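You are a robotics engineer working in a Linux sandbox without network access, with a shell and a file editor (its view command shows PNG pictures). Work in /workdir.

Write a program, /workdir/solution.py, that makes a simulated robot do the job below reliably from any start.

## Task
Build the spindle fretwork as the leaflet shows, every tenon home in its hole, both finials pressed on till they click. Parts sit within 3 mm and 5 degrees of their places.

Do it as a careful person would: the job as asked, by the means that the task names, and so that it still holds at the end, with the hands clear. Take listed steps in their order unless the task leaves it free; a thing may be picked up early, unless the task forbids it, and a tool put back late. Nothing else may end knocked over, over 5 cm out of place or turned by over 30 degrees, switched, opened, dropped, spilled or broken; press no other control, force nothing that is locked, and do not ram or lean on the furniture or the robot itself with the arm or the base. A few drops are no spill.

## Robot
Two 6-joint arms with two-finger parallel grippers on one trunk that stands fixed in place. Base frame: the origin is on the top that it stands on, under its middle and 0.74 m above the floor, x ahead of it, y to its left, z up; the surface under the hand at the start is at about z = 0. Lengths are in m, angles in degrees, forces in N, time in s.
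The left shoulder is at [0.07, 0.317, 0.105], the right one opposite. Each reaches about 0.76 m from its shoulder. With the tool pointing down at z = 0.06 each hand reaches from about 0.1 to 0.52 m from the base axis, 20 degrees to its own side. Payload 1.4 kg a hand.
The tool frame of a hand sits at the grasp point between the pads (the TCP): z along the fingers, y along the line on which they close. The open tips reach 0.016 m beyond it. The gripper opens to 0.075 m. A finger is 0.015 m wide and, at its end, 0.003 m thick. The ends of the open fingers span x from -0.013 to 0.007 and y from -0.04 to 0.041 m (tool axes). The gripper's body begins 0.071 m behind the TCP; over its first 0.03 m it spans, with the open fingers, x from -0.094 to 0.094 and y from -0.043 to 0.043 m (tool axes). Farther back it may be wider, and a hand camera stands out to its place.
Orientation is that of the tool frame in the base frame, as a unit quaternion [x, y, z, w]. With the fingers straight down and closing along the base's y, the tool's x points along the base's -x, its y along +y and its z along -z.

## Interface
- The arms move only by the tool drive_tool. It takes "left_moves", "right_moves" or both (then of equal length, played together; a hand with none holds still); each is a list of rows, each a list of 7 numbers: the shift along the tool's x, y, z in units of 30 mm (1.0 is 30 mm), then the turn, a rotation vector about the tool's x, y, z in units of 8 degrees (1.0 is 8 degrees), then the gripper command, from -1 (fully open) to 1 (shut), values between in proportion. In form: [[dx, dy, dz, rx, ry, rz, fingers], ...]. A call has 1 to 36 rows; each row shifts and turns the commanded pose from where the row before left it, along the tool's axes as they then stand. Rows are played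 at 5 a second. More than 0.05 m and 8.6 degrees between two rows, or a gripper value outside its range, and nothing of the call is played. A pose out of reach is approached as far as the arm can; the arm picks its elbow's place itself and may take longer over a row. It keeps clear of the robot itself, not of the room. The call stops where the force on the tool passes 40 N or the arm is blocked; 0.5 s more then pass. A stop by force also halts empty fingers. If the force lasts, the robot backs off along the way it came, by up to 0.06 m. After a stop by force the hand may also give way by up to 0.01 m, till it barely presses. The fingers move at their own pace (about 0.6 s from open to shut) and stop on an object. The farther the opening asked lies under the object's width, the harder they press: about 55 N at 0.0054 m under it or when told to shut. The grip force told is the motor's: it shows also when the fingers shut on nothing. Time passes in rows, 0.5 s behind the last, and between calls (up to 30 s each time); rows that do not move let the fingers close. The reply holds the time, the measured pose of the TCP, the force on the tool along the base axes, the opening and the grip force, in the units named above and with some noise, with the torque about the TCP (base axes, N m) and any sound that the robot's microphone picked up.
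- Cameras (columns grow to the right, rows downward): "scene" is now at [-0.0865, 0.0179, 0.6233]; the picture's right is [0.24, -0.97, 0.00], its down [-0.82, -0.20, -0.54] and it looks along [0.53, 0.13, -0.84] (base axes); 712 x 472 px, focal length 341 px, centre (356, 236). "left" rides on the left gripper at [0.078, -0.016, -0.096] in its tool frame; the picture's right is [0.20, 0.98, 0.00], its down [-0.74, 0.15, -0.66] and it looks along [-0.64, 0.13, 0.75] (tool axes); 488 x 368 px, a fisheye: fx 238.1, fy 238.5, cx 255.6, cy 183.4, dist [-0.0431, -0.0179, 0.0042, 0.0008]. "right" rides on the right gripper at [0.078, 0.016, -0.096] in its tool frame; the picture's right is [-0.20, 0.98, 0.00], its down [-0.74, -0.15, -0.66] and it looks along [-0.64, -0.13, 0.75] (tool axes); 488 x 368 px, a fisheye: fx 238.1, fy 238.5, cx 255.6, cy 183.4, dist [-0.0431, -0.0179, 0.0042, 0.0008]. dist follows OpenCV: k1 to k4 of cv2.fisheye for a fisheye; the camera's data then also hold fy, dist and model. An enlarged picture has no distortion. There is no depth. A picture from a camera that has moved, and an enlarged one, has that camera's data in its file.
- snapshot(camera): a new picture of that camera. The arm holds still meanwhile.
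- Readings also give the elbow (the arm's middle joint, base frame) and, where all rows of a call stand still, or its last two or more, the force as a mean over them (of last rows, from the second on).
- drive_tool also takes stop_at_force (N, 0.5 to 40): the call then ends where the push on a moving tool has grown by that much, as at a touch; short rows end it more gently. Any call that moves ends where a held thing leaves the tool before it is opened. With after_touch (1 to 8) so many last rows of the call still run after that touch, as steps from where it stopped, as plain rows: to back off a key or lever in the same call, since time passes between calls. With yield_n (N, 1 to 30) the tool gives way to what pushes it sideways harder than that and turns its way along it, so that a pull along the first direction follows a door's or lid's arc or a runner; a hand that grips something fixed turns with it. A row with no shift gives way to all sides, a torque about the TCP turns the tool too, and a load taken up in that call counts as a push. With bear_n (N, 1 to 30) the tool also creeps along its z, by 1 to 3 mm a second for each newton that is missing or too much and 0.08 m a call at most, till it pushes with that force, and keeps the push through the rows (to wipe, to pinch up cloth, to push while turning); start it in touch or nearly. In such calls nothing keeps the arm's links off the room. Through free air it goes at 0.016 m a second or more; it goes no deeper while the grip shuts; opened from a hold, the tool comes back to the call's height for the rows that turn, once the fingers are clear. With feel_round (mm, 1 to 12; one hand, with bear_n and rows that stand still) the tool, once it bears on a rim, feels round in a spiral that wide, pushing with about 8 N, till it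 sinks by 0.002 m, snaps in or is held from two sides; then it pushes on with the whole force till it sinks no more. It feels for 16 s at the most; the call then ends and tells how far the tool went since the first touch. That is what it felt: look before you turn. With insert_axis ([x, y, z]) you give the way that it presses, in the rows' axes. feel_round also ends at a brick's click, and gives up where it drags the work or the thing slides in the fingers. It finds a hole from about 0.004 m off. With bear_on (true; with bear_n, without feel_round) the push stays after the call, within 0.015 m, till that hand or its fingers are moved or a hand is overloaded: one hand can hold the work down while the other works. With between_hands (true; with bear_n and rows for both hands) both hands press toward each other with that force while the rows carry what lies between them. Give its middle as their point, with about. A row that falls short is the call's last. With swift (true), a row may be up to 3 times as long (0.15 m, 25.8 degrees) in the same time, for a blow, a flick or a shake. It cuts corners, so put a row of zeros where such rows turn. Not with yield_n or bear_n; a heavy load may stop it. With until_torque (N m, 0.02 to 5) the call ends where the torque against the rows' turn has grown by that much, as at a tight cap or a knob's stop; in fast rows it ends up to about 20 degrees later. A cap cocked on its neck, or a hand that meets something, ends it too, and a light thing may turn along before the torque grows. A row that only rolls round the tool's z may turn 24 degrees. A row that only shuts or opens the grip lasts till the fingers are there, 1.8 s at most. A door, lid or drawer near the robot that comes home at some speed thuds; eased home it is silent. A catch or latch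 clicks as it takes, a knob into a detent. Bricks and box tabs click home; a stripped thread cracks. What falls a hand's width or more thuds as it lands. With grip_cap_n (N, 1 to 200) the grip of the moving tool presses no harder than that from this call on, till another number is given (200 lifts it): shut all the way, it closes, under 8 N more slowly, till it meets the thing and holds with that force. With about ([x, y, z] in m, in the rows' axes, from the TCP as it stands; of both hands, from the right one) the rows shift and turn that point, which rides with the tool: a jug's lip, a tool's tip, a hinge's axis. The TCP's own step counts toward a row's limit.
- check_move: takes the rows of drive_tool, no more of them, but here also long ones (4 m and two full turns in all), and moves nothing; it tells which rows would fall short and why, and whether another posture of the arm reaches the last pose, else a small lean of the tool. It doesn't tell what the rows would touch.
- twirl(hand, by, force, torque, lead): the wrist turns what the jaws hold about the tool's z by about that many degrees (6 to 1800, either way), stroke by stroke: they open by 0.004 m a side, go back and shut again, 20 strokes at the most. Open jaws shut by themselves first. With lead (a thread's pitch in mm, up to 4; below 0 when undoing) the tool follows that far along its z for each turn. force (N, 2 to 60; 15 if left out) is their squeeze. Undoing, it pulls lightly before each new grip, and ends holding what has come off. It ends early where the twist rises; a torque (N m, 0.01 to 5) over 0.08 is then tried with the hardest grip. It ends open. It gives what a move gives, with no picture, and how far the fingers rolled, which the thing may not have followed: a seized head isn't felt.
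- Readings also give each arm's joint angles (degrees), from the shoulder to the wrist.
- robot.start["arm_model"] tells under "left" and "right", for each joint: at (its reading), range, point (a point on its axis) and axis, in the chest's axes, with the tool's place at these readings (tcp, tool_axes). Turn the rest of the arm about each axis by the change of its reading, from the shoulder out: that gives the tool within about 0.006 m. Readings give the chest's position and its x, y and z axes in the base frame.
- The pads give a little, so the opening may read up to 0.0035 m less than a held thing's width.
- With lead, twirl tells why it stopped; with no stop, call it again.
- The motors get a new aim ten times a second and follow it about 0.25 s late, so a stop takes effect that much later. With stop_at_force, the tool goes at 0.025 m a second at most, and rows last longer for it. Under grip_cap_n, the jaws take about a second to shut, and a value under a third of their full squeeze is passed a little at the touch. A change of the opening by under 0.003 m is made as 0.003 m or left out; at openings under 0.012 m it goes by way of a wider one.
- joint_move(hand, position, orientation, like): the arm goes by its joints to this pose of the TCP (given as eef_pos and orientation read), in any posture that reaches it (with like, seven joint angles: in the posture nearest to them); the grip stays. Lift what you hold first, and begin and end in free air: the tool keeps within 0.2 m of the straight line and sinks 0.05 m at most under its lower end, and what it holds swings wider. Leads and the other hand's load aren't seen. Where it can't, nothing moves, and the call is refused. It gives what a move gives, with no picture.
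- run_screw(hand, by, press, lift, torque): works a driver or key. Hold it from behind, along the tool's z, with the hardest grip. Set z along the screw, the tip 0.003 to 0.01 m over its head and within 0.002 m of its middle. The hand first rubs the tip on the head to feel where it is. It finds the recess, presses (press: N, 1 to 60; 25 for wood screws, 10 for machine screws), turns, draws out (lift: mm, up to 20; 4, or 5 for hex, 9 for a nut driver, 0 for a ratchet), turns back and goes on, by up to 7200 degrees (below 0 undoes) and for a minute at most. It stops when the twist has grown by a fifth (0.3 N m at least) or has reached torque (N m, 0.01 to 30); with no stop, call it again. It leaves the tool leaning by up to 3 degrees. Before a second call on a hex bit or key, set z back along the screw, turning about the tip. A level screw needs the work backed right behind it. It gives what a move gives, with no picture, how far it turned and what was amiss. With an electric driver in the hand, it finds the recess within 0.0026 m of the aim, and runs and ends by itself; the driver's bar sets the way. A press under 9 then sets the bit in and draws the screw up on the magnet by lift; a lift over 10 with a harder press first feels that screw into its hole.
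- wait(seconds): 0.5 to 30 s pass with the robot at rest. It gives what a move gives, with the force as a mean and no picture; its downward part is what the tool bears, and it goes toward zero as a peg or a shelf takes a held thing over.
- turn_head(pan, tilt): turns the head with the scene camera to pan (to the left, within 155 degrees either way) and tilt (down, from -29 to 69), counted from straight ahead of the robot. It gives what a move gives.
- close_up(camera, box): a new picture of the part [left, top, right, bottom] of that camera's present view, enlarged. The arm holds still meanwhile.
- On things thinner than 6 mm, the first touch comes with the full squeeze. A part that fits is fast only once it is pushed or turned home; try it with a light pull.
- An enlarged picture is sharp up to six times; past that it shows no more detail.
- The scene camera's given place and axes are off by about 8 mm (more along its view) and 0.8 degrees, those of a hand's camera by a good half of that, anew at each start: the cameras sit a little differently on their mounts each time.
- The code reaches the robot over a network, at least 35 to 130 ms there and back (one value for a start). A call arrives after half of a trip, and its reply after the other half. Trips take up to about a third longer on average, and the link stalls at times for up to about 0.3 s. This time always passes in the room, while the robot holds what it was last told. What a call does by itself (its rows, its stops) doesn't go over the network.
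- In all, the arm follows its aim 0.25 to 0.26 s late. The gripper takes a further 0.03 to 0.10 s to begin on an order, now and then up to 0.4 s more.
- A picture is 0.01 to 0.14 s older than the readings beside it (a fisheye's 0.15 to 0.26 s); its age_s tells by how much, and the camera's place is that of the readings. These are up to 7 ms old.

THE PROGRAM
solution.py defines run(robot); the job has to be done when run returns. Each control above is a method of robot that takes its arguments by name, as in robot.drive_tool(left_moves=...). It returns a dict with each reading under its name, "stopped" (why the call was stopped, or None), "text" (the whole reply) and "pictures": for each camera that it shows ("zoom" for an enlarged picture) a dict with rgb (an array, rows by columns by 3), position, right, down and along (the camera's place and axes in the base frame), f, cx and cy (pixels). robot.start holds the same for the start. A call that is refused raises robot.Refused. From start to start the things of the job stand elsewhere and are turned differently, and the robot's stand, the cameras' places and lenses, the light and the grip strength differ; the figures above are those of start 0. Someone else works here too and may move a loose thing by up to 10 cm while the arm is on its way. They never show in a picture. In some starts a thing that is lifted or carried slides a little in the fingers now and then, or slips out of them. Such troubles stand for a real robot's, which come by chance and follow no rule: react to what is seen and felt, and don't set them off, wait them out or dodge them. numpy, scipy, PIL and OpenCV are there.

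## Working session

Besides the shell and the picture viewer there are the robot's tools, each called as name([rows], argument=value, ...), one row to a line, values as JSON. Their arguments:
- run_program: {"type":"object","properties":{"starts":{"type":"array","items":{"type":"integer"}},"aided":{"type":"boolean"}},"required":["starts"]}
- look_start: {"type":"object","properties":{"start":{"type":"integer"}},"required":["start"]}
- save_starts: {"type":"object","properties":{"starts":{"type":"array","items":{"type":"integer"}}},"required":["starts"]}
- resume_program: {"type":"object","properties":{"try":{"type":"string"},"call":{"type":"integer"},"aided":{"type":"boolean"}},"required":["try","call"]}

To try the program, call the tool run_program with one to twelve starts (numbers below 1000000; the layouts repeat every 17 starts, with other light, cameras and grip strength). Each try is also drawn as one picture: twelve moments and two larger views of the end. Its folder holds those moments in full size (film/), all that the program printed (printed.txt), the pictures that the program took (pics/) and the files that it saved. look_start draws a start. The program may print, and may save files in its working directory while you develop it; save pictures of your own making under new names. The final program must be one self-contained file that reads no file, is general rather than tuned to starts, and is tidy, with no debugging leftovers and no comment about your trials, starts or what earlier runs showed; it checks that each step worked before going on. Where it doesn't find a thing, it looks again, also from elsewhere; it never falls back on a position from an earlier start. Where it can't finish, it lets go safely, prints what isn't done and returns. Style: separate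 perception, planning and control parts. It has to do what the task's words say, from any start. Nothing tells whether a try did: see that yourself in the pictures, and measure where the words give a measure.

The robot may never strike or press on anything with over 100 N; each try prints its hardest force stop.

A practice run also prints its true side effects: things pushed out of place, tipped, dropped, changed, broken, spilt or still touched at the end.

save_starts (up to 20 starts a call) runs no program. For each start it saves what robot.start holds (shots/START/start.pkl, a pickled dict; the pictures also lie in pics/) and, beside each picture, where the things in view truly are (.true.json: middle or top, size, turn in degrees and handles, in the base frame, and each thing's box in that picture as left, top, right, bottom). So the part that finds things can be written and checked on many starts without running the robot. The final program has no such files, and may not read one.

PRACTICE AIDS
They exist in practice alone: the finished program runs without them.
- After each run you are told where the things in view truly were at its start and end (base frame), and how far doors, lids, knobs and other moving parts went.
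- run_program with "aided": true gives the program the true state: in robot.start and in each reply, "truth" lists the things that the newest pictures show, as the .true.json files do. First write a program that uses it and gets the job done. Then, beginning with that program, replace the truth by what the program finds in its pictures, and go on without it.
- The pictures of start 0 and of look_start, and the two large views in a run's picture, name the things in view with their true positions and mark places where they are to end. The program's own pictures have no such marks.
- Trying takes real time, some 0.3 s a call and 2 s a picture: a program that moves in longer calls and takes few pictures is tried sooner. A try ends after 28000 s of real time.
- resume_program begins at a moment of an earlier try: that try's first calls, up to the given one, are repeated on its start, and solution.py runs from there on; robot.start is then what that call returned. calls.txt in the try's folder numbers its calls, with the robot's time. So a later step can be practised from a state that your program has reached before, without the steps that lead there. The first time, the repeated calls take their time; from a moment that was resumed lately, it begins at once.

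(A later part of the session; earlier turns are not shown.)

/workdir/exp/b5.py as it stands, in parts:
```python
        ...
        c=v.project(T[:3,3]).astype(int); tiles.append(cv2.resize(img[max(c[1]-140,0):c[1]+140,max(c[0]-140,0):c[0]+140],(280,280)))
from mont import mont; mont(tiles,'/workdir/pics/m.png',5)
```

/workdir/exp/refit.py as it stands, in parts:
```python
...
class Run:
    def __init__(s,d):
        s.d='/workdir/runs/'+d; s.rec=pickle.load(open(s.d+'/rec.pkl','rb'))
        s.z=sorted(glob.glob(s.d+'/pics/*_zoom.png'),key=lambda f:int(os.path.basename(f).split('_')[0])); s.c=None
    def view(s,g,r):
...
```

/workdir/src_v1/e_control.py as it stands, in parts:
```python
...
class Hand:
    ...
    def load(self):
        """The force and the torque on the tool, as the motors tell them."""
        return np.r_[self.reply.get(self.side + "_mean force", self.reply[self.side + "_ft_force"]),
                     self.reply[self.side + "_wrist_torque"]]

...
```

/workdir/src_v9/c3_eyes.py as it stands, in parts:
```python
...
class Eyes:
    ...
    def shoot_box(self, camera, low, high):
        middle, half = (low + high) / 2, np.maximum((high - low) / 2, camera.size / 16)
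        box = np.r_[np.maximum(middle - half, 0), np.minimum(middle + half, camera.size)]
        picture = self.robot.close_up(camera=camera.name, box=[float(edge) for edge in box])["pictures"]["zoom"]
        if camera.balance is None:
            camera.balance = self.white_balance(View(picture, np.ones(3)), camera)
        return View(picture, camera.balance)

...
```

run_program(starts=[82,83,84,85,86,87,88,89,90,91,92,93], aided=false)

```text
start 82: the program ran to its end; ended at 1334 s after 736 calls; force stops 0; side effects: none; picture: runs/035_start82/film.png
truly, at the start (base frame, m): wide bottom rail middle [0.337, 0.111, 0.012], turned -89.0 degrees; dark end post middle [0.379, 0.354, 0.097], turned -94.0 degrees; low collar dowel middle [0.236, -0.15, 0.088], turned -90.0 degrees; turned spindle middle [0.51, 0.346, 0.088], turned -94.0 degrees; high collar dowel middle [0.368, -0.149, 0.088], turned -90.0 degrees; turned spindle middle [0.302, -0.15, 0.088], turned -90.0 degrees; low collar dowel middle [0.313, 0.359, 0.088], turned -94.0 degrees; dark end post middle [0.444, 0.35, 0.097], turned -94.0 degrees; drilled ball middle [0.232, 0.363, 0.013], turned -89.0 degrees; drilled ball middle [0.206, 0.061, 0.013], turned 66.0 degrees; drilled ball middle [0.24, 0.238, 0.013], turned 30.0 degrees; narrow top rail middle [0.472, 0.103, 0.009], turned -84.0 degrees; acorn finial middle [0.123, 0.151, 0.012], turned -48.0 degrees; acorn finial middle [0.482, -0.256, 0.012], turned 54.0 degrees; red twenty amp breaker middle [0.38, -0.32, 0.033], turned -90.0 degrees; red twenty amp breaker middle [0.38, -0.375, 0.033], turned -90.0 degrees
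truly, at the end (base frame, m): wide bottom rail middle [0.337, 0.111, 0.012], turned -89.0 degrees; dark end post middle [0.339, -0.039, 0.095], turned -159.0 degrees; low collar dowel middle [0.335, 0.212, 0.086], turned -45.0 degrees; turned spindle middle [0.338, 0.061, 0.086], turned -140.0 degrees; high collar dowel middle [0.337, 0.111, 0.086], turned -57.0 degrees; turned spindle middle [0.336, 0.161, 0.086], turned -58.0 degrees; low collar dowel middle [0.339, 0.011, 0.086], turned -161.0 degrees; dark end post middle [0.334, 0.261, 0.095], turned -109.0 degrees; drilled ball middle [0.335, 0.211, 0.067], turned -143.0 degrees; drilled ball middle [0.339, 0.01, 0.067], turned 51.0 degrees; drilled ball middle [0.337, 0.111, 0.109], turned 5.0 degrees; narrow top rail middle [0.336, 0.111, 0.163], turned -89.0 degrees; acorn finial middle [0.339, -0.039, 0.193], turned 133.0 degrees; acorn finial middle [0.334, 0.261, 0.193], turned -149.0 degrees; lift crank wheel middle [0.08, 0.76, 0.277], turned to -0.0 degrees (shut 0.0, open 2880.0)
truly, parts that move: lift crank wheel turns from 0 (shut) to 2880 (open) degrees: -0 at the start, -0 to -0 on the way, -0 at the end; lift brake lever turns from 0 (shut) to 25 (open) degrees: -0 at the start, -0 to -0 on the way, -0 at the end
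The fretwork is built.

start 83: the program ran to its end; ended at 1314 s after 743 calls; force stops 0; side effects: none; picture: runs/035_start83/film.png
truly, at the start (base frame, m): wide bottom rail middle [0.281, 0.192, 0.012], turned -91.0 degrees; dark end post middle [0.195, 0.472, 0.097], turned -91.0 degrees; low collar dowel middle [0.228, -0.066, 0.088], turned -89.0 degrees; turned spindle middle [0.327, 0.47, 0.088], turned -91.0 degrees; high collar dowel middle [0.36, -0.062, 0.088], turned -89.0 degrees; turned spindle middle [0.294, -0.064, 0.088], turned -89.0 degrees; low collar dowel middle [0.129, 0.473, 0.088], turned -91.0 degrees; dark end post middle [0.261, 0.471, 0.097], turned -91.0 degrees; drilled ball middle [0.137, 0.106, 0.013], turned 92.0 degrees; drilled ball middle [0.361, 0.27, 0.013], turned 145.0 degrees; drilled ball middle [0.136, 0.159, 0.013], turned -11.0 degrees; narrow top rail middle [0.455, 0.195, 0.009], turned 95.0 degrees; acorn finial middle [0.414, 0.464, 0.012], turned 149.0 degrees; acorn finial middle [0.141, 0.254, 0.012], turned 134.0 degrees; brass ground bar middle [0.415, -0.28, 0.008], turned -90.0 degrees; red twenty amp breaker middle [0.33, -0.275, 0.033], turned -90.0 degrees
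truly, at the end (base frame, m): wide bottom rail middle [0.28, 0.192, 0.012], turned -91.0 degrees; dark end post middle [0.283, 0.342, 0.095], turned -131.0 degrees; low collar dowel middle [0.279, 0.093, 0.086], turned -46.0 degrees; turned spindle middle [0.28, 0.143, 0.086], turned -165.0 degrees; high collar dowel middle [0.281, 0.192, 0.086], turned -70.0 degrees; turned spindle middle [0.281, 0.242, 0.086], turned -53.0 degrees; low collar dowel middle [0.282, 0.293, 0.086], turned -151.0 degrees; dark end post middle [0.277, 0.043, 0.095], turned -180.0 degrees; drilled ball middle [0.28, 0.093, 0.067], turned 63.0 degrees; drilled ball middle [0.28, 0.192, 0.109], turned 48.0 degrees; drilled ball middle [0.282, 0.293, 0.067], turned 18.0 degrees; narrow top rail middle [0.28, 0.192, 0.163], turned 89.0 degrees; acorn finial middle [0.283, 0.342, 0.193], turned -160.0 degrees; acorn finial middle [0.277, 0.043, 0.193], turned -123.0 degrees; lift crank wheel middle [0.03, 0.86, 0.277], turned to -0.0 degrees (shut 0.0, open 2880.0); drilled offcut middle [0.228, 0.472, 0.013], turned -91.0 degrees
truly, parts that move: lift crank wheel turns from 0 (shut) to 2880 (open) degrees: -0 at the start, -0 to -0 on the way, -0 at the end
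The fretwork is built.

start 84: the program ran to its end; ended at 1230 s after 687 calls; force stops 0; side effects: none; picture: runs/035_start84/film.png
truly, at the start (base frame, m): wide bottom rail middle [0.27, 0.187, 0.012], turned -89.0 degrees; dark end post middle [0.253, 0.461, 0.097], turned -93.0 degrees; low collar dowel middle [0.246, -0.075, 0.088], turned -92.0 degrees; turned spindle middle [0.384, 0.454, 0.088], turned -93.0 degrees; high collar dowel middle [0.378, -0.079, 0.088], turned -92.0 degrees; turned spindle middle [0.312, -0.077, 0.088], turned -92.0 degrees; low collar dowel middle [0.187, 0.464, 0.088], turned -93.0 degrees; dark end post middle [0.319, 0.457, 0.097], turned -93.0 degrees; drilled ball middle [0.187, 0.365, 0.013], turned -92.0 degrees; drilled ball middle [0.117, 0.112, 0.013], turned 135.0 degrees; drilled ball middle [0.187, 0.252, 0.013], turned 144.0 degrees; narrow top rail middle [0.417, 0.16, 0.009], turned 92.0 degrees; acorn finial middle [0.126, 0.17, 0.012], turned -141.0 degrees; acorn finial middle [0.191, 0.013, 0.012], turned 139.0 degrees; brass ground bar middle [0.415, -0.28, 0.008], turned -90.0 degrees; red twenty amp breaker middle [0.33, -0.275, 0.033], turned -90.0 degrees
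truly, at the end (base frame, m): wide bottom rail middle [0.27, 0.187, 0.012], turned -89.0 degrees; dark end post middle [0.267, 0.337, 0.095], turned -119.0 degrees; low collar dowel middle [0.268, 0.287, 0.086], turned -29.0 degrees; turned spindle middle [0.272, 0.137, 0.086], turned -158.0 degrees; high collar dowel middle [0.271, 0.187, 0.086], turned -78.0 degrees; turned spindle middle [0.269, 0.237, 0.086], turned -60.0 degrees; low collar dowel middle [0.272, 0.088, 0.086], turned -169.0 degrees; dark end post middle [0.273, 0.037, 0.095], turned -168.0 degrees; drilled ball middle [0.271, 0.187, 0.109], turned 178.0 degrees; drilled ball middle [0.272, 0.088, 0.067], turned 165.0 degrees; drilled ball middle [0.269, 0.287, 0.067], turned -144.0 degrees; narrow top rail middle [0.27, 0.187, 0.163], turned 91.0 degrees; acorn finial middle [0.267, 0.338, 0.193], turned -101.0 degrees; acorn finial middle [0.273, 0.037, 0.193], turned -119.0 degrees; lift crank wheel middle [0.03, 0.86, 0.277], turned to -0.0 degrees (shut 0.0, open 2880.0); subpanel enclosure middle [0.245, -0.54, 0.033], turned -90.0 degrees
truly, parts that move: lift crank wheel turns from 0 (shut) to 2880 (open) degrees: -0 at the start, -0 to -0 on the way, -0 at the end
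The fretwork is built.

start 85: the program ran to its end; ended at 1300 s after 673 calls; force stops 0; side effects: none; picture: runs/035_start85/film.png
truly, at the start (base frame, m): wide bottom rail middle [0.311, 0.213, 0.012], turned -89.0 degrees; dark end post middle [0.305, 0.436, 0.097], turned -91.0 degrees; low collar dowel middle [0.186, -0.058, 0.088], turned -87.0 degrees; turned spindle middle [0.437, 0.434, 0.088], turned -91.0 degrees; high collar dowel middle [0.318, -0.051, 0.088], turned -87.0 degrees; turned spindle middle [0.252, -0.055, 0.088], turned -87.0 degrees; low collar dowel middle [0.24, 0.437, 0.088], turned -91.0 degrees; dark end post middle [0.371, 0.435, 0.097], turned -91.0 degrees; drilled ball middle [0.473, 0.51, 0.013], turned 109.0 degrees; drilled ball middle [0.324, -0.166, 0.013], turned 67.0 degrees; drilled ball middle [0.162, 0.085, 0.013], turned 66.0 degrees; narrow top rail middle [0.465, 0.184, 0.009], turned -84.0 degrees; acorn finial middle [0.207, 0.026, 0.012], turned 179.0 degrees; acorn finial middle [0.397, 0.111, 0.012], turned 74.0 degrees; red twenty amp breaker middle [0.38, -0.275, 0.033], turned -90.0 degrees; yellow twenty five amp breaker middle [0.38, -0.33, 0.033], turned -90.0 degrees
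truly, at the end (base frame, m): wide bottom rail middle [0.311, 0.212, 0.012], turned -89.0 degrees; dark end post middle [0.309, 0.363, 0.095], turned -110.0 degrees; low collar dowel middle [0.31, 0.313, 0.086], turned -19.0 degrees; turned spindle middle [0.31, 0.262, 0.086], turned -118.0 degrees; high collar dowel middle [0.311, 0.212, 0.086], turned -59.0 degrees; turned spindle middle [0.311, 0.163, 0.086], turned -60.0 degrees; low collar dowel middle [0.312, 0.113, 0.086], turned -159.0 degrees; dark end post middle [0.313, 0.062, 0.095], turned -149.0 degrees; drilled ball middle [0.311, 0.212, 0.109], turned 71.0 degrees; drilled ball middle [0.309, 0.313, 0.067], turned 160.0 degrees; drilled ball middle [0.311, 0.113, 0.067], turned 118.0 degrees; narrow top rail middle [0.311, 0.212, 0.163], turned -89.0 degrees; acorn finial middle [0.309, 0.363, 0.193], turned -110.0 degrees; acorn finial middle [0.313, 0.062, 0.193], turned 131.0 degrees; lift crank wheel middle [0.08, 0.86, 0.277], turned to -0.0 degrees (shut 0.0, open 2880.0)
truly, parts that move: lift crank wheel turns from 0 (shut) to 2880 (open) degrees: -0 at the start, -0 to -0 on the way, -0 at the end
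The fretwork is built.

start 86: the program ran to its end; ended at 1282 s after 725 calls; force stops 0; side effects: none; picture: runs/035_start86/film.png
truly, at the start (base frame, m): wide bottom rail middle [0.282, 0.098, 0.012], turned -87.0 degrees; dark end post middle [0.35, 0.337, 0.097], turned -88.0 degrees; low collar dowel middle [0.279, -0.145, 0.088], turned -94.0 degrees; turned spindle middle [0.482, 0.342, 0.088], turned -88.0 degrees; high collar dowel middle [0.411, -0.155, 0.088], turned -94.0 degrees; turned spindle middle [0.345, -0.15, 0.088], turned -94.0 degrees; low collar dowel middle [0.284, 0.335, 0.088], turned -88.0 degrees; dark end post middle [0.416, 0.34, 0.097], turned -88.0 degrees; drilled ball middle [0.156, 0.064, 0.013], turned 77.0 degrees; drilled ball middle [0.472, 0.246, 0.013], turned -115.0 degrees; drilled ball middle [0.28, -0.228, 0.013], turned -144.0 degrees; narrow top rail middle [0.391, 0.086, 0.009], turned -83.0 degrees; acorn finial middle [0.111, 0.128, 0.012], turned 60.0 degrees; acorn finial middle [0.171, -0.005, 0.012], turned 173.0 degrees; red twenty amp breaker middle [0.38, -0.32, 0.033], turned -90.0 degrees; red twenty amp breaker middle [0.38, -0.375, 0.033], turned -90.0 degrees
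truly, at the end (base frame, m): wide bottom rail middle [0.283, 0.098, 0.012], turned -87.0 degrees; dark end post middle [0.289, -0.052, 0.095], turned -157.0 degrees; low collar dowel middle [0.278, 0.198, 0.086], turned -62.0 degrees; turned spindle middle [0.285, 0.049, 0.086], turned -136.0 degrees; high collar dowel middle [0.282, 0.098, 0.086], turned -49.0 degrees; turned spindle middle [0.281, 0.148, 0.086], turned -71.0 degrees; low collar dowel middle [0.288, -0.001, 0.086], turned -136.0 degrees; dark end post middle [0.276, 0.248, 0.095], turned -109.0 degrees; drilled ball middle [0.288, -0.002, 0.067], turned 52.0 degrees; drilled ball middle [0.279, 0.198, 0.067], turned -156.0 degrees; drilled ball middle [0.282, 0.099, 0.109], turned -91.0 degrees; narrow top rail middle [0.283, 0.098, 0.163], turned -87.0 degrees; acorn finial middle [0.289, -0.052, 0.193], turned 125.0 degrees; acorn finial middle [0.276, 0.248, 0.193], turned -108.0 degrees; red twenty amp breaker middle [0.265, -0.43, 0.033], turned -90.0 degrees
truly, parts that move: lift crank wheel turns from 0 (shut) to 2880 (open) degrees: -0 at the start, -0 to -0 on the way, -0 at the end
The fretwork is built.

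start 87: the program ran to its end; ended at 1137 s after 663 calls; force stops 0; side effects: none; picture: runs/035_start87/film.png
truly, at the start (base frame, m): wide bottom rail middle [0.359, 0.188, 0.012], turned -87.0 degrees; dark end post middle [0.335, 0.436, 0.097], turned -86.0 degrees; low collar dowel middle [0.334, -0.055, 0.088], turned -104.0 degrees; turned spindle middle [0.467, 0.445, 0.088], turned -86.0 degrees; high collar dowel middle [0.462, -0.087, 0.088], turned -104.0 degrees; turned spindle middle [0.398, -0.071, 0.088], turned -104.0 degrees; low collar dowel middle [0.269, 0.432, 0.088], turned -86.0 degrees; dark end post middle [0.401, 0.441, 0.097], turned -86.0 degrees; drilled ball middle [0.364, 0.512, 0.013], turned -178.0 degrees; drilled ball middle [0.223, 0.097, 0.013], turned 104.0 degrees; drilled ball middle [0.171, 0.133, 0.013], turned -15.0 degrees; narrow top rail middle [0.485, 0.183, 0.009], turned -86.0 degrees; acorn finial middle [0.143, 0.244, 0.012], turned -4.0 degrees; acorn finial middle [0.249, 0.218, 0.012], turned 18.0 degrees; red twenty amp breaker middle [0.38, -0.275, 0.033], turned -90.0 degrees; yellow twenty five amp breaker middle [0.38, -0.33, 0.033], turned -90.0 degrees
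truly, at the end (base frame, m): wide bottom rail middle [0.359, 0.188, 0.012], turned -87.0 degrees; dark end post middle [0.367, 0.038, 0.095], turned -146.0 degrees; low collar dowel middle [0.354, 0.288, 0.086], turned -44.0 degrees; turned spindle middle [0.361, 0.138, 0.086], turned -127.0 degrees; high collar dowel middle [0.359, 0.188, 0.086], turned -77.0 degrees; turned spindle middle [0.356, 0.238, 0.086], turned -64.0 degrees; low collar dowel middle [0.364, 0.088, 0.086], turned -157.0 degrees; dark end post middle [0.351, 0.338, 0.095], turned -96.0 degrees; drilled ball middle [0.354, 0.288, 0.067], turned 67.0 degrees; drilled ball middle [0.364, 0.088, 0.067], turned 97.0 degrees; drilled ball middle [0.359, 0.189, 0.109], turned 47.0 degrees; narrow top rail middle [0.359, 0.188, 0.163], turned -87.0 degrees; acorn finial middle [0.367, 0.038, 0.193], turned 135.0 degrees; acorn finial middle [0.351, 0.338, 0.193], turned 156.0 degrees; lift crank wheel middle [0.08, 0.86, 0.277], turned to -0.0 degrees (shut 0.0, open 2880.0)
truly, parts that move: lift crank wheel turns from 0 (shut) to 2880 (open) degrees: -0 at the start, -0 to -0 on the way, -0 at the end
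The fretwork is built.

start 88: the program ran to its end; ended at 1124 s after 615 calls; force stops 0; side effects: none; picture: runs/035_start88/film.png
truly, at the start (base frame, m): wide bottom rail middle [0.254, 0.268, 0.012], turned -92.0 degrees; dark end post middle [0.19, 0.525, 0.097], turned -87.0 degrees; low collar dowel middle [0.215, -0.02, 0.088], turned -88.0 degrees; turned spindle middle [0.322, 0.531, 0.088], turned -87.0 degrees; high collar dowel middle [0.347, -0.016, 0.088], turned -88.0 degrees; turned spindle middle [0.281, -0.018, 0.088], turned -88.0 degrees; low collar dowel middle [0.124, 0.521, 0.088], turned -87.0 degrees; dark end post middle [0.256, 0.528, 0.097], turned -87.0 degrees; drilled ball middle [0.328, 0.182, 0.013], turned -20.0 degrees; drilled ball middle [0.33, 0.394, 0.013], turned -102.0 degrees; drilled ball middle [0.124, -0.014, 0.013], turned -95.0 degrees; narrow top rail middle [0.39, 0.24, 0.009], turned -90.0 degrees; acorn finial middle [0.153, 0.204, 0.012], turned 153.0 degrees; acorn finial middle [0.453, -0.11, 0.012], turned -42.0 degrees; yellow twenty five amp breaker middle [0.33, -0.28, 0.033], turned -90.0 degrees; brass ground bar middle [0.415, -0.23, 0.008], turned -90.0 degrees
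truly, at the end (base frame, m): wide bottom rail middle [0.254, 0.268, 0.012], turned -92.0 degrees; dark end post middle [0.259, 0.418, 0.095], turned -122.0 degrees; low collar dowel middle [0.257, 0.368, 0.086], turned -1.0 degrees; turned spindle middle [0.252, 0.218, 0.086], turned -157.0 degrees; high collar dowel middle [0.254, 0.268, 0.086], turned -51.0 degrees; turned spindle middle [0.256, 0.319, 0.086], turned -22.0 degrees; low collar dowel middle [0.25, 0.169, 0.086], turned 167.0 degrees; dark end post middle [0.249, 0.119, 0.095], turned 178.0 degrees; drilled ball middle [0.25, 0.168, 0.067], turned -2.0 degrees; drilled ball middle [0.258, 0.368, 0.067], turned 179.0 degrees; drilled ball middle [0.254, 0.268, 0.109], turned -25.0 degrees; narrow top rail middle [0.254, 0.269, 0.163], turned -92.0 degrees; acorn finial middle [0.259, 0.418, 0.193], turned -163.0 degrees; acorn finial middle [0.249, 0.119, 0.193], turned -122.0 degrees; drilled offcut middle [0.223, 0.526, 0.013], turned -87.0 degrees; lift crank wheel middle [0.03, 0.91, 0.277], turned to -0.0 degrees (shut 0.0, open 2880.0)
truly, parts that move: lift crank wheel turns from 0 (shut) to 2880 (open) degrees: -0 at the start, -0 to -0 on the way, -0 at the end
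The fretwork is built.

start 89: the program ran to its end; ended at 1279 s after 744 calls; force stops 0; side effects: none; picture: runs/035_start89/film.png
truly, at the start (base frame, m): wide bottom rail middle [0.311, 0.192, 0.012], turned -92.0 degrees; dark end post middle [0.312, 0.473, 0.097], turned -95.0 degrees; low collar dowel middle [0.246, -0.078, 0.088], turned -87.0 degrees; turned spindle middle [0.443, 0.461, 0.088], turned -95.0 degrees; high collar dowel middle [0.378, -0.072, 0.088], turned -87.0 degrees; turned spindle middle [0.312, -0.075, 0.088], turned -87.0 degrees; low collar dowel middle [0.246, 0.479, 0.088], turned -95.0 degrees; dark end post middle [0.377, 0.467, 0.097], turned -95.0 degrees; drilled ball middle [0.217, 0.099, 0.013], turned -97.0 degrees; drilled ball middle [0.497, 0.18, 0.013], turned -175.0 degrees; drilled ball middle [0.058, 0.108, 0.013], turned 59.0 degrees; narrow top rail middle [0.4, 0.225, 0.009], turned 93.0 degrees; acorn finial middle [0.22, 0.313, 0.012], turned -13.0 degrees; acorn finial middle [0.467, 0.008, 0.012], turned -124.0 degrees; red twenty amp breaker middle [0.38, -0.275, 0.033], turned -90.0 degrees; yellow twenty five amp breaker middle [0.38, -0.33, 0.033], turned -90.0 degrees
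truly, at the end (base frame, m): wide bottom rail middle [0.311, 0.192, 0.012], turned -92.0 degrees; dark end post middle [0.305, 0.042, 0.095], turned -178.0 degrees; low collar dowel middle [0.315, 0.292, 0.086], turned -31.0 degrees; turned spindle middle [0.308, 0.142, 0.086], turned -145.0 degrees; high collar dowel middle [0.311, 0.192, 0.086], turned -65.0 degrees; turned spindle middle [0.313, 0.242, 0.086], turned -43.0 degrees; low collar dowel middle [0.307, 0.092, 0.086], turned -172.0 degrees; dark end post middle [0.317, 0.342, 0.095], turned -112.0 degrees; drilled ball middle [0.311, 0.192, 0.109], turned -67.0 degrees; drilled ball middle [0.306, 0.092, 0.067], turned 173.0 degrees; drilled ball middle [0.315, 0.292, 0.067], turned 175.0 degrees; narrow top rail middle [0.311, 0.192, 0.163], turned 88.0 degrees; acorn finial middle [0.305, 0.042, 0.193], turned -132.0 degrees; acorn finial middle [0.317, 0.342, 0.193], turned 172.0 degrees; lift crank wheel middle [0.08, 0.86, 0.277], turned to -0.0 degrees (shut 0.0, open 2880.0)
truly, parts that move: lift crank wheel turns from 0 (shut) to 2880 (open) degrees: -0 at the start, -0 to -0 on the way, -0 at the end
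The fretwork is built.

start 90: the program ran to its end; ended at 1220 s after 734 calls; force stops 0; side effects: none; picture: runs/035_start90/film.png
truly, at the start (base frame, m): wide bottom rail middle [0.32, 0.19, 0.012], turned -90.0 degrees; dark end post middle [0.289, 0.454, 0.097], turned -87.0 degrees; low collar dowel middle [0.26, -0.074, 0.088], turned -90.0 degrees; turned spindle middle [0.421, 0.461, 0.088], turned -87.0 degrees; high collar dowel middle [0.392, -0.074, 0.088], turned -90.0 degrees; turned spindle middle [0.326, -0.074, 0.088], turned -90.0 degrees; low collar dowel middle [0.223, 0.45, 0.088], turned -87.0 degrees; dark end post middle [0.355, 0.457, 0.097], turned -87.0 degrees; drilled ball middle [0.143, 0.242, 0.013], turned -94.0 degrees; drilled ball middle [0.487, 0.228, 0.013], turned -20.0 degrees; drilled ball middle [0.097, 0.005, 0.013], turned -27.0 degrees; narrow top rail middle [0.411, 0.176, 0.009], turned 85.0 degrees; acorn finial middle [0.209, 0.051, 0.012], turned -111.0 degrees; acorn finial middle [0.236, 0.117, 0.012], turned -7.0 degrees; red twenty amp breaker middle [0.38, -0.275, 0.033], turned -90.0 degrees; yellow twenty five amp breaker middle [0.38, -0.33, 0.033], turned -90.0 degrees
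truly, at the end (base frame, m): wide bottom rail middle [0.32, 0.19, 0.012], turned -90.0 degrees; dark end post middle [0.32, 0.34, 0.095], turned -110.0 degrees; low collar dowel middle [0.32, 0.29, 0.086], turned -30.0 degrees; turned spindle middle [0.32, 0.14, 0.086], turned -136.0 degrees; high collar dowel middle [0.32, 0.19, 0.086], turned -62.0 degrees; turned spindle middle [0.32, 0.24, 0.086], turned -40.0 degrees; low collar dowel middle [0.319, 0.09, 0.086], turned -161.0 degrees; dark end post middle [0.32, 0.04, 0.095], turned -159.0 degrees; drilled ball middle [0.321, 0.29, 0.067], turned -120.0 degrees; drilled ball middle [0.319, 0.09, 0.067], turned -64.0 degrees; drilled ball middle [0.32, 0.19, 0.109], turned 118.0 degrees; narrow top rail middle [0.32, 0.189, 0.163], turned 90.0 degrees; acorn finial middle [0.32, 0.04, 0.193], turned 131.0 degrees; acorn finial middle [0.32, 0.34, 0.193], turned -117.0 degrees; lift crank wheel middle [0.08, 0.86, 0.277], turned to -0.0 degrees (shut 0.0, open 2880.0)
truly, parts that move: lift crank wheel turns from 0 (shut) to 2880 (open) degrees: -0 at the start, -0 to -0 on the way, -0 at the end
The fretwork is built.

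start 91: the program ran to its end; ended at 1386 s after 825 calls; force stops 0; side effects: none; picture: runs/035_start91/film.png
truly, at the start (base frame, m): wide bottom rail middle [0.318, 0.11, 0.012], turned -89.0 degrees; dark end post middle [0.406, 0.367, 0.097], turned -89.0 degrees; low collar dowel middle [0.152, -0.15, 0.088], turned -87.0 degrees; turned spindle middle [0.538, 0.37, 0.088], turned -89.0 degrees; high collar dowel middle [0.284, -0.143, 0.088], turned -87.0 degrees; turned spindle middle [0.218, -0.147, 0.088], turned -87.0 degrees; low collar dowel middle [0.34, 0.366, 0.088], turned -89.0 degrees; dark end post middle [0.472, 0.369, 0.097], turned -89.0 degrees; drilled ball middle [0.205, 0.278, 0.013], turned -93.0 degrees; drilled ball middle [0.193, 0.074, 0.013], turned 26.0 degrees; drilled ball middle [0.175, -0.031, 0.013], turned 105.0 degrees; narrow top rail middle [0.429, 0.056, 0.009], turned -92.0 degrees; acorn finial middle [0.49, 0.18, 0.012], turned -100.0 degrees; acorn finial middle [0.509, -0.168, 0.012], turned 149.0 degrees; red twenty amp breaker middle [0.38, -0.32, 0.033], turned -90.0 degrees; red twenty amp breaker middle [0.38, -0.375, 0.033], turned -90.0 degrees
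truly, at the end (base frame, m): wide bottom rail middle [0.318, 0.11, 0.012], turned -89.0 degrees; dark end post middle [0.321, -0.041, 0.095], turned -159.0 degrees; low collar dowel middle [0.316, 0.21, 0.086], turned -32.0 degrees; turned spindle middle [0.319, 0.06, 0.086], turned -151.0 degrees; high collar dowel middle [0.318, 0.11, 0.086], turned -58.0 degrees; turned spindle middle [0.317, 0.16, 0.086], turned -45.0 degrees; low collar dowel middle [0.32, 0.01, 0.086], turned -131.0 degrees; dark end post middle [0.316, 0.26, 0.095], turned -110.0 degrees; drilled ball middle [0.317, 0.21, 0.067], turned 117.0 degrees; drilled ball middle [0.321, 0.01, 0.067], turned 20.0 degrees; drilled ball middle [0.318, 0.11, 0.109], turned 150.0 degrees; narrow top rail middle [0.319, 0.11, 0.163], turned -89.0 degrees; acorn finial middle [0.321, -0.041, 0.193], turned 120.0 degrees; acorn finial middle [0.316, 0.26, 0.193], turned -128.0 degrees; lift crank wheel middle [0.08, 0.76, 0.277], turned to -0.0 degrees (shut 0.0, open 2880.0); red twenty amp breaker middle [0.265, -0.43, 0.033], turned -90.0 degrees
truly, parts that move: lift crank wheel turns from 0 (shut) to 2880 (open) degrees: -0 at the start, -0 to -0 on the way, -0 at the end
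The fretwork is built.

start 92: the program ran to its end; ended at 1386 s after 767 calls; force stops 0; side effects: none; picture: runs/035_start92/film.png
truly, at the start (base frame, m): wide bottom rail middle [0.305, 0.068, 0.012], turned -89.0 degrees; dark end post middle [0.344, 0.344, 0.097], turned -88.0 degrees; low collar dowel middle [0.293, -0.183, 0.088], turned -100.0 degrees; turned spindle middle [0.476, 0.349, 0.088], turned -88.0 degrees; high collar dowel middle [0.424, -0.205, 0.088], turned -100.0 degrees; turned spindle middle [0.359, -0.194, 0.088], turned -100.0 degrees; low collar dowel middle [0.278, 0.342, 0.088], turned -88.0 degrees; dark end post middle [0.41, 0.346, 0.097], turned -88.0 degrees; drilled ball middle [0.114, -0.028, 0.013], turned -109.0 degrees; drilled ball middle [0.087, 0.126, 0.013], turned 38.0 degrees; drilled ball middle [0.22, -0.092, 0.013], turned 92.0 degrees; narrow top rail middle [0.399, 0.111, 0.009], turned -86.0 degrees; acorn finial middle [0.206, 0.092, 0.012], turned -161.0 degrees; acorn finial middle [0.152, 0.247, 0.012], turned -87.0 degrees; red twenty amp breaker middle [0.38, -0.32, 0.033], turned -90.0 degrees; red twenty amp breaker middle [0.38, -0.375, 0.033], turned -90.0 degrees
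truly, at the end (base frame, m): wide bottom rail middle [0.305, 0.068, 0.012], turned -89.0 degrees; dark end post middle [0.307, -0.082, 0.095], turned -159.0 degrees; low collar dowel middle [0.306, -0.032, 0.086], turned -81.0 degrees; turned spindle middle [0.305, 0.017, 0.086], turned -134.0 degrees; high collar dowel middle [0.305, 0.068, 0.086], turned -34.0 degrees; turned spindle middle [0.304, 0.118, 0.086], turned -59.0 degrees; low collar dowel middle [0.303, 0.168, 0.086], turned -136.0 degrees; dark end post middle [0.302, 0.218, 0.095], turned -120.0 degrees; drilled ball middle [0.306, -0.032, 0.067], turned -125.0 degrees; drilled ball middle [0.304, 0.168, 0.067], turned -17.0 degrees; drilled ball middle [0.305, 0.068, 0.109], turned 97.0 degrees; narrow top rail middle [0.304, 0.068, 0.163], turned -89.0 degrees; acorn finial middle [0.302, 0.218, 0.193], turned 152.0 degrees; acorn finial middle [0.307, -0.082, 0.193], turned 120.0 degrees; red twenty amp breaker middle [0.265, -0.43, 0.033], turned -90.0 degrees
truly, parts that move: lift crank wheel turns from 0 (shut) to 2880 (open) degrees: -0 at the start, -0 to -0 on the way, -0 at the end; lift brake lever turns from 0 (shut) to 25 (open) degrees: -0 at the start, -0 to -0 on the way, -0 at the end
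Setback: the ball is not where it was.
The fretwork is built.

start 93: the program ran to its end; ended at 841 s after 549 calls; force stops 0; side effects: fret low1 is still touched; picture: runs/035_start93/film.png
truly, at the start (base frame, m): wide bottom rail middle [0.309, 0.097, 0.012], turned -107.0 degrees; dark end post middle [0.284, 0.346, 0.097], turned -89.0 degrees; low collar dowel middle [0.287, -0.144, 0.088], turned -87.0 degrees; turned spindle middle [0.416, 0.347, 0.088], turned -89.0 degrees; high collar dowel middle [0.418, -0.138, 0.088], turned -87.0 degrees; turned spindle middle [0.353, -0.141, 0.088], turned -87.0 degrees; low collar dowel middle [0.218, 0.345, 0.088], turned -89.0 degrees; dark end post middle [0.35, 0.346, 0.097], turned -89.0 degrees; drilled ball middle [0.162, -0.02, 0.013], turned 78.0 degrees; drilled ball middle [0.532, 0.093, 0.013], turned -85.0 degrees; drilled ball middle [0.533, 0.029, 0.013], turned 53.0 degrees; narrow top rail middle [0.448, 0.119, 0.009], turned -84.0 degrees; acorn finial middle [0.155, 0.231, 0.012], turned -42.0 degrees; acorn finial middle [0.14, -0.075, 0.012], turned -149.0 degrees; red twenty amp breaker middle [0.38, -0.32, 0.033], turned -90.0 degrees; red twenty amp breaker middle [0.38, -0.375, 0.033], turned -90.0 degrees
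truly, at the end (base frame, m): wide bottom rail middle [0.303, 0.215, 0.023], turned -180.0 degrees; dark end post middle [0.448, 0.215, 0.114], turned 167.0 degrees; low collar dowel middle [0.325, 0.198, 0.133], turned 23.0 degrees; turned spindle middle [0.248, 0.214, 0.094], turned 133.0 degrees; high collar dowel middle [0.418, -0.138, 0.088], turned -87.0 degrees; turned spindle middle [0.349, 0.215, 0.1], turned -132.0 degrees; low collar dowel middle [0.201, 0.221, 0.095], turned 105.0 degrees; dark end post middle [0.148, 0.214, 0.096], turned 136.0 degrees; drilled ball middle [0.162, -0.02, 0.013], turned 78.0 degrees; drilled ball middle [0.532, 0.093, 0.013], turned -85.0 degrees; drilled ball middle [0.533, 0.029, 0.013], turned 53.0 degrees; narrow top rail middle [0.448, 0.119, 0.009], turned -84.0 degrees; acorn finial middle [0.107, 0.227, 0.012], turned -180.0 degrees; acorn finial middle [0.14, -0.075, 0.012], turned -149.0 degrees; drilled offcut middle [0.317, 0.346, 0.013], turned -89.0 degrees; drilled offcut middle [0.386, -0.139, 0.013], turned -87.0 degrees
truly, parts that move: lift crank wheel turns from 0 (shut) to 2880 (open) degrees: -0 at the start, -0 to -0 on the way, -0 at the end
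Setback: what the low dowel goes onto is not where it was.
Setback: what the low dowel goes onto is not where it was.
Setback: what the low dowel goes onto is not where it was.
Setback: what the low dowel goes onto is not where it was.
Setback: what the low dowel goes onto is not where it was.
Setback: what the low dowel goes onto is not where it was.
Setback: what the low dowel goes onto is not where it was.
Setback: what the low dowel goes onto is not where it was.
Setback: what the low dowel goes onto is not where it was.
Setback: what the low dowel goes onto is not where it was.
Setback: what the low dowel goes onto is not where it was.
Setback: what the low dowel goes onto is not where it was.
While winding up: what the low dowel goes onto is not where it was.
Not done: the low dowel at hole 6, the high dowel at hole 4, the ball at hole 2, the ball at hole 4, the ball at hole 6, the top rail at hole 4, the finial at hole 1, the finial at hole 7
```

```bash
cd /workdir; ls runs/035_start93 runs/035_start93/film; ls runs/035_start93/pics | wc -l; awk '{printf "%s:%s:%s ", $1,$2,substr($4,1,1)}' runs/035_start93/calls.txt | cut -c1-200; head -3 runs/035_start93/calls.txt
```

```text
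runs/035_start93:
calls.txt
film
film.png
pics
printed.txt
solution.py

runs/035_start93/film:
00_0s.png
01_26s.png
02_69s.png
03_102s.png
04_153s.png
05_193s.png
06_266s.png
07_332s.png
08_464s.png
09_581s.png
10_771s.png
11_841s.png
610
1:3.0:d 2:5.9:d 3:12.8:d 4:20.1:d 5:20.2:c 6:21.3:c 7:22.5:c 8:23.7:c 9:24.9:c 10:25.9:c 11:26.9:c 12:28.4:c 13:30.0:c 14:31.6:c 15:32.9:c 16:34.3:c 17:41.2:d 18:41.3:c 19:44.7:d 20:44.8:c 21:48.0:d 2
1 3.0 s drive_tool
2 5.9 s drive_tool
3 12.8 s drive_tool
```

View /workdir/runs/035_start93/film.png

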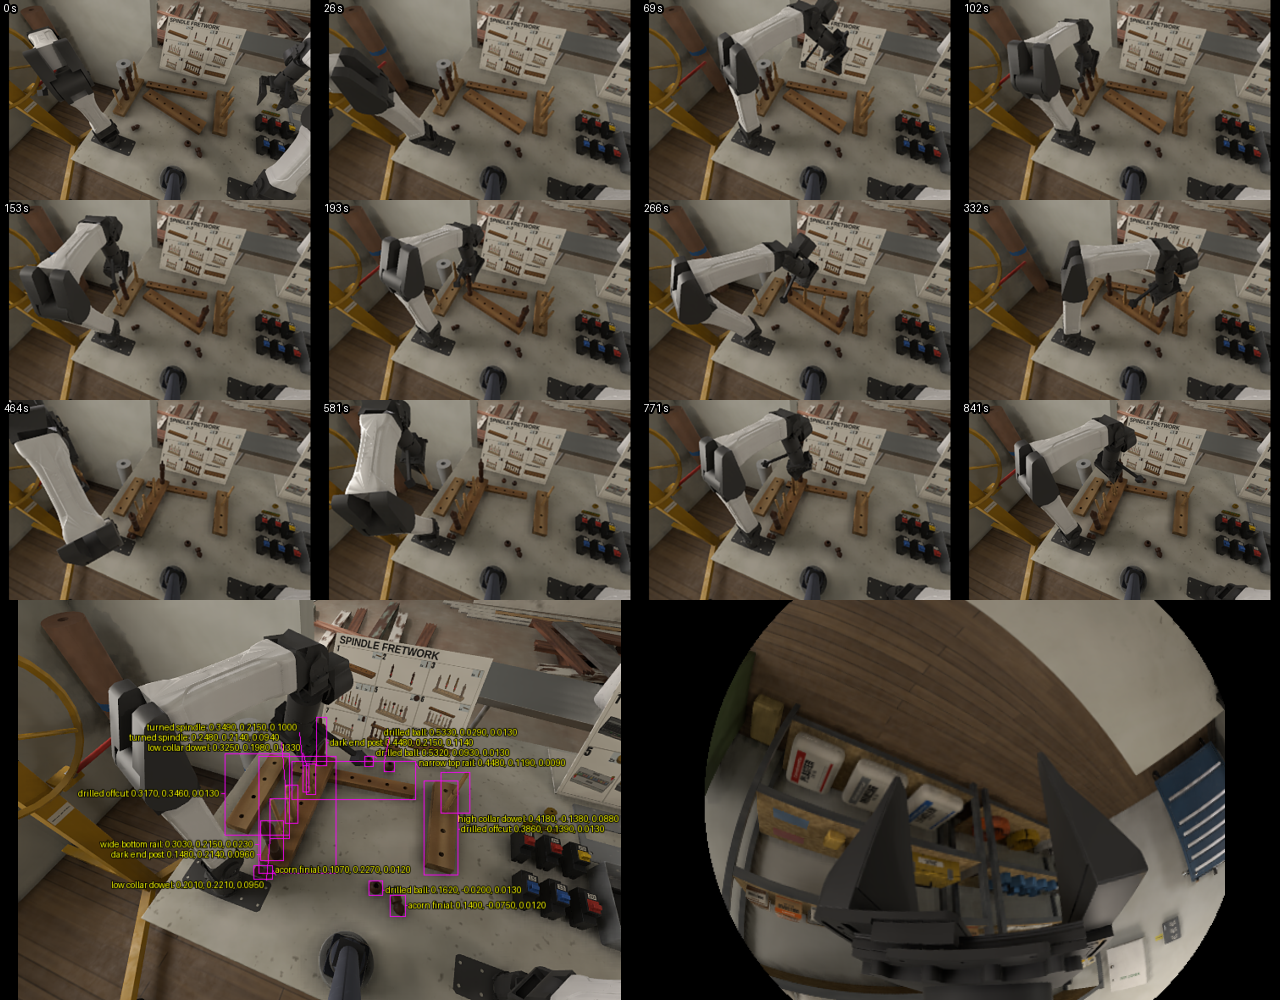

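```bash
cd /workdir; awk '$2>=315 && $2<=470 {printf "%s:%s:%s ", $1,$2,substr($4,1,1)}' runs/035_start93/calls.txt; echo; ls runs/035_start93/pics | sed -n '1,8p'; ls runs/035_start93/pics | grep png | sed 's/.*_//' | sort | uniq -c; cat runs/035_start93/pics/$(ls runs/035_start93/pics | grep json | sed -n 100p)
```

```text
186:316.7:d 187:317.7:d 188:317.7:c 189:318.9:d 190:319.9:d 191:319.9:c 192:321.2:d 193:322.8:d 194:324.4:d 195:326.1:d 196:327.7:d 197:328.7:d 198:328.7:c 199:330.0:d 200:331.0:d 201:331.9:d 202:332.0:c 203:333.5:d 204:334.9:d 205:336.4:d 206:337.8:d 207:339.3:d 208:340.9:d 209:342.5:d 210:344.1:d 211:345.2:d 212:346.6:d 213:348.2:d 214:350.1:d 215:351.9:d 216:353.5:d 217:355.0:d 218:356.6:d 219:357.9:d 220:360.3:d 221:360.4:c 222:365.4:d 223:365.5:c 224:367.3:d 225:367.3:c 226:369.2:d 227:370.1:d 228:371.5:d 229:373.5:d 230:373.5:c 231:378.2:d 232:378.2:c 233:380.1:d 234:381.1:d 235:381.1:c 236:382.6:d 237:384.2:d 238:385.6:d 239:387.1:d 240:388.7:d 241:390.2:d 242:391.8:d 243:393.4:d 244:394.5:d 245:396.1:d 246:397.7:d 247:400.4:d 248:402.0:d 249:404.4:d 250:406.6:d 251:408.3:d 252:412.1:d 253:413.4:d 254:415.8:d 255:415.9:c 256:421.5:d 257:421.5:c 258:423.4:d 259:423.4:c 260:425.2:d 261:426.2:d 262:427.1:d 263:428.5:d 264:430.3:d 265:430.3:c 266:432.0:d 267:432.0:c 268:433.0:c 269:433.7:c 270:440.1:d 271:440.1:c 272:440.4:c 273:441.4:c 274:441.5:c 275:441.7:c 276:441.9:c 277:442.0:c 278:442.1:c 279:442.2:c 280:442.4:c 281:442.5:c 282:442.6:c 283:443.8:d 284:443.9:c 285:445.0:d 286:445.0:c 287:452.0:d 288:452.1:c 289:453.1:c 290:453.8:c 291:459.6:d 292:459.7:c 293:459.9:c 294:460.0:c 295:460.1:c 296:460.2:c 297:460.5:c 298:460.6:c 299:460.7:c 300:460.8:c 301:461.1:c 302:462.1:c 303:462.2:c 304:463.5:d 305:463.6:c 306:463.8:c 307:464.8:c 308:468.4:c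 
000_left.json
000_left.png
000_right.json
000_right.png
000_scene.json
000_scene.png
008_zoom.json
008_zoom.png
      1 left.png
      1 right.png
      1 scene.png
    302 zoom.png
{"position": [-0.0853, 0.0269, 0.6275], "right": [0.3384, -0.941, 0.0], "down": [-0.7604, -0.2735, -0.5891], "along": [0.5544, 0.1994, -0.808], "f": 833.2, "cx": 241.3, "cy": 246.3, "age_s": 0.102}
```

```bash
cd /workdir; cat > exp/fm.py <<'E'
# fm.py RUNDIR cols gain width callnos... : montage of raw pictures of a final (unlogged) run, by call number
import sys,glob,os,json
from PIL import Image, ImageDraw
import numpy as np
d,cols,gain,w=sys.argv[1],int(sys.argv[2]),float(sys.argv[3]),int(sys.argv[4])
calls=[l.split() for l in open(d+'/calls.txt')]; cu=[(int(c[0]),c[1]) for c in calls if c[3]=='close_up']
z=sorted(glob.glob(d+'/pics/*_zoom.png'),key=lambda f:int(os.path.basename(f).split('_')[0]))
ims=[]
for n in map(int,sys.argv[5:]):
    k=[c[0] for c in cu].index(n); im=Image.open(z[k]).convert('RGB'); j=json.load(open(z[k][:-4]+'.json'))
    im=Image.fromarray(((np.asarray(im)/255.)**(1/gain)*255).astype(np.uint8)); im.thumbnail((w,w))
    ImageDraw.Draw(im).text((2,2),'#%d %ss %s'%(n,cu[k][1],[round(x*1000) for x in j['position']]),fill='yellow'); ims.append(im)
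h=max(i.height for i in ims); W=Image.new('RGB',(w*cols,h*((len(ims)+cols-1)//cols)))
for i,im in enumerate(ims): W.paste(im,(i%cols*w,i//cols*h))
W.save('/workdir/pics/m.png')
E
python3 exp/fm.py runs/035_start93 4 1.4 400 198 202 221 223 225 230 232 235 255 257 259 265 267 268 269 271
```

```text
(no output)
```

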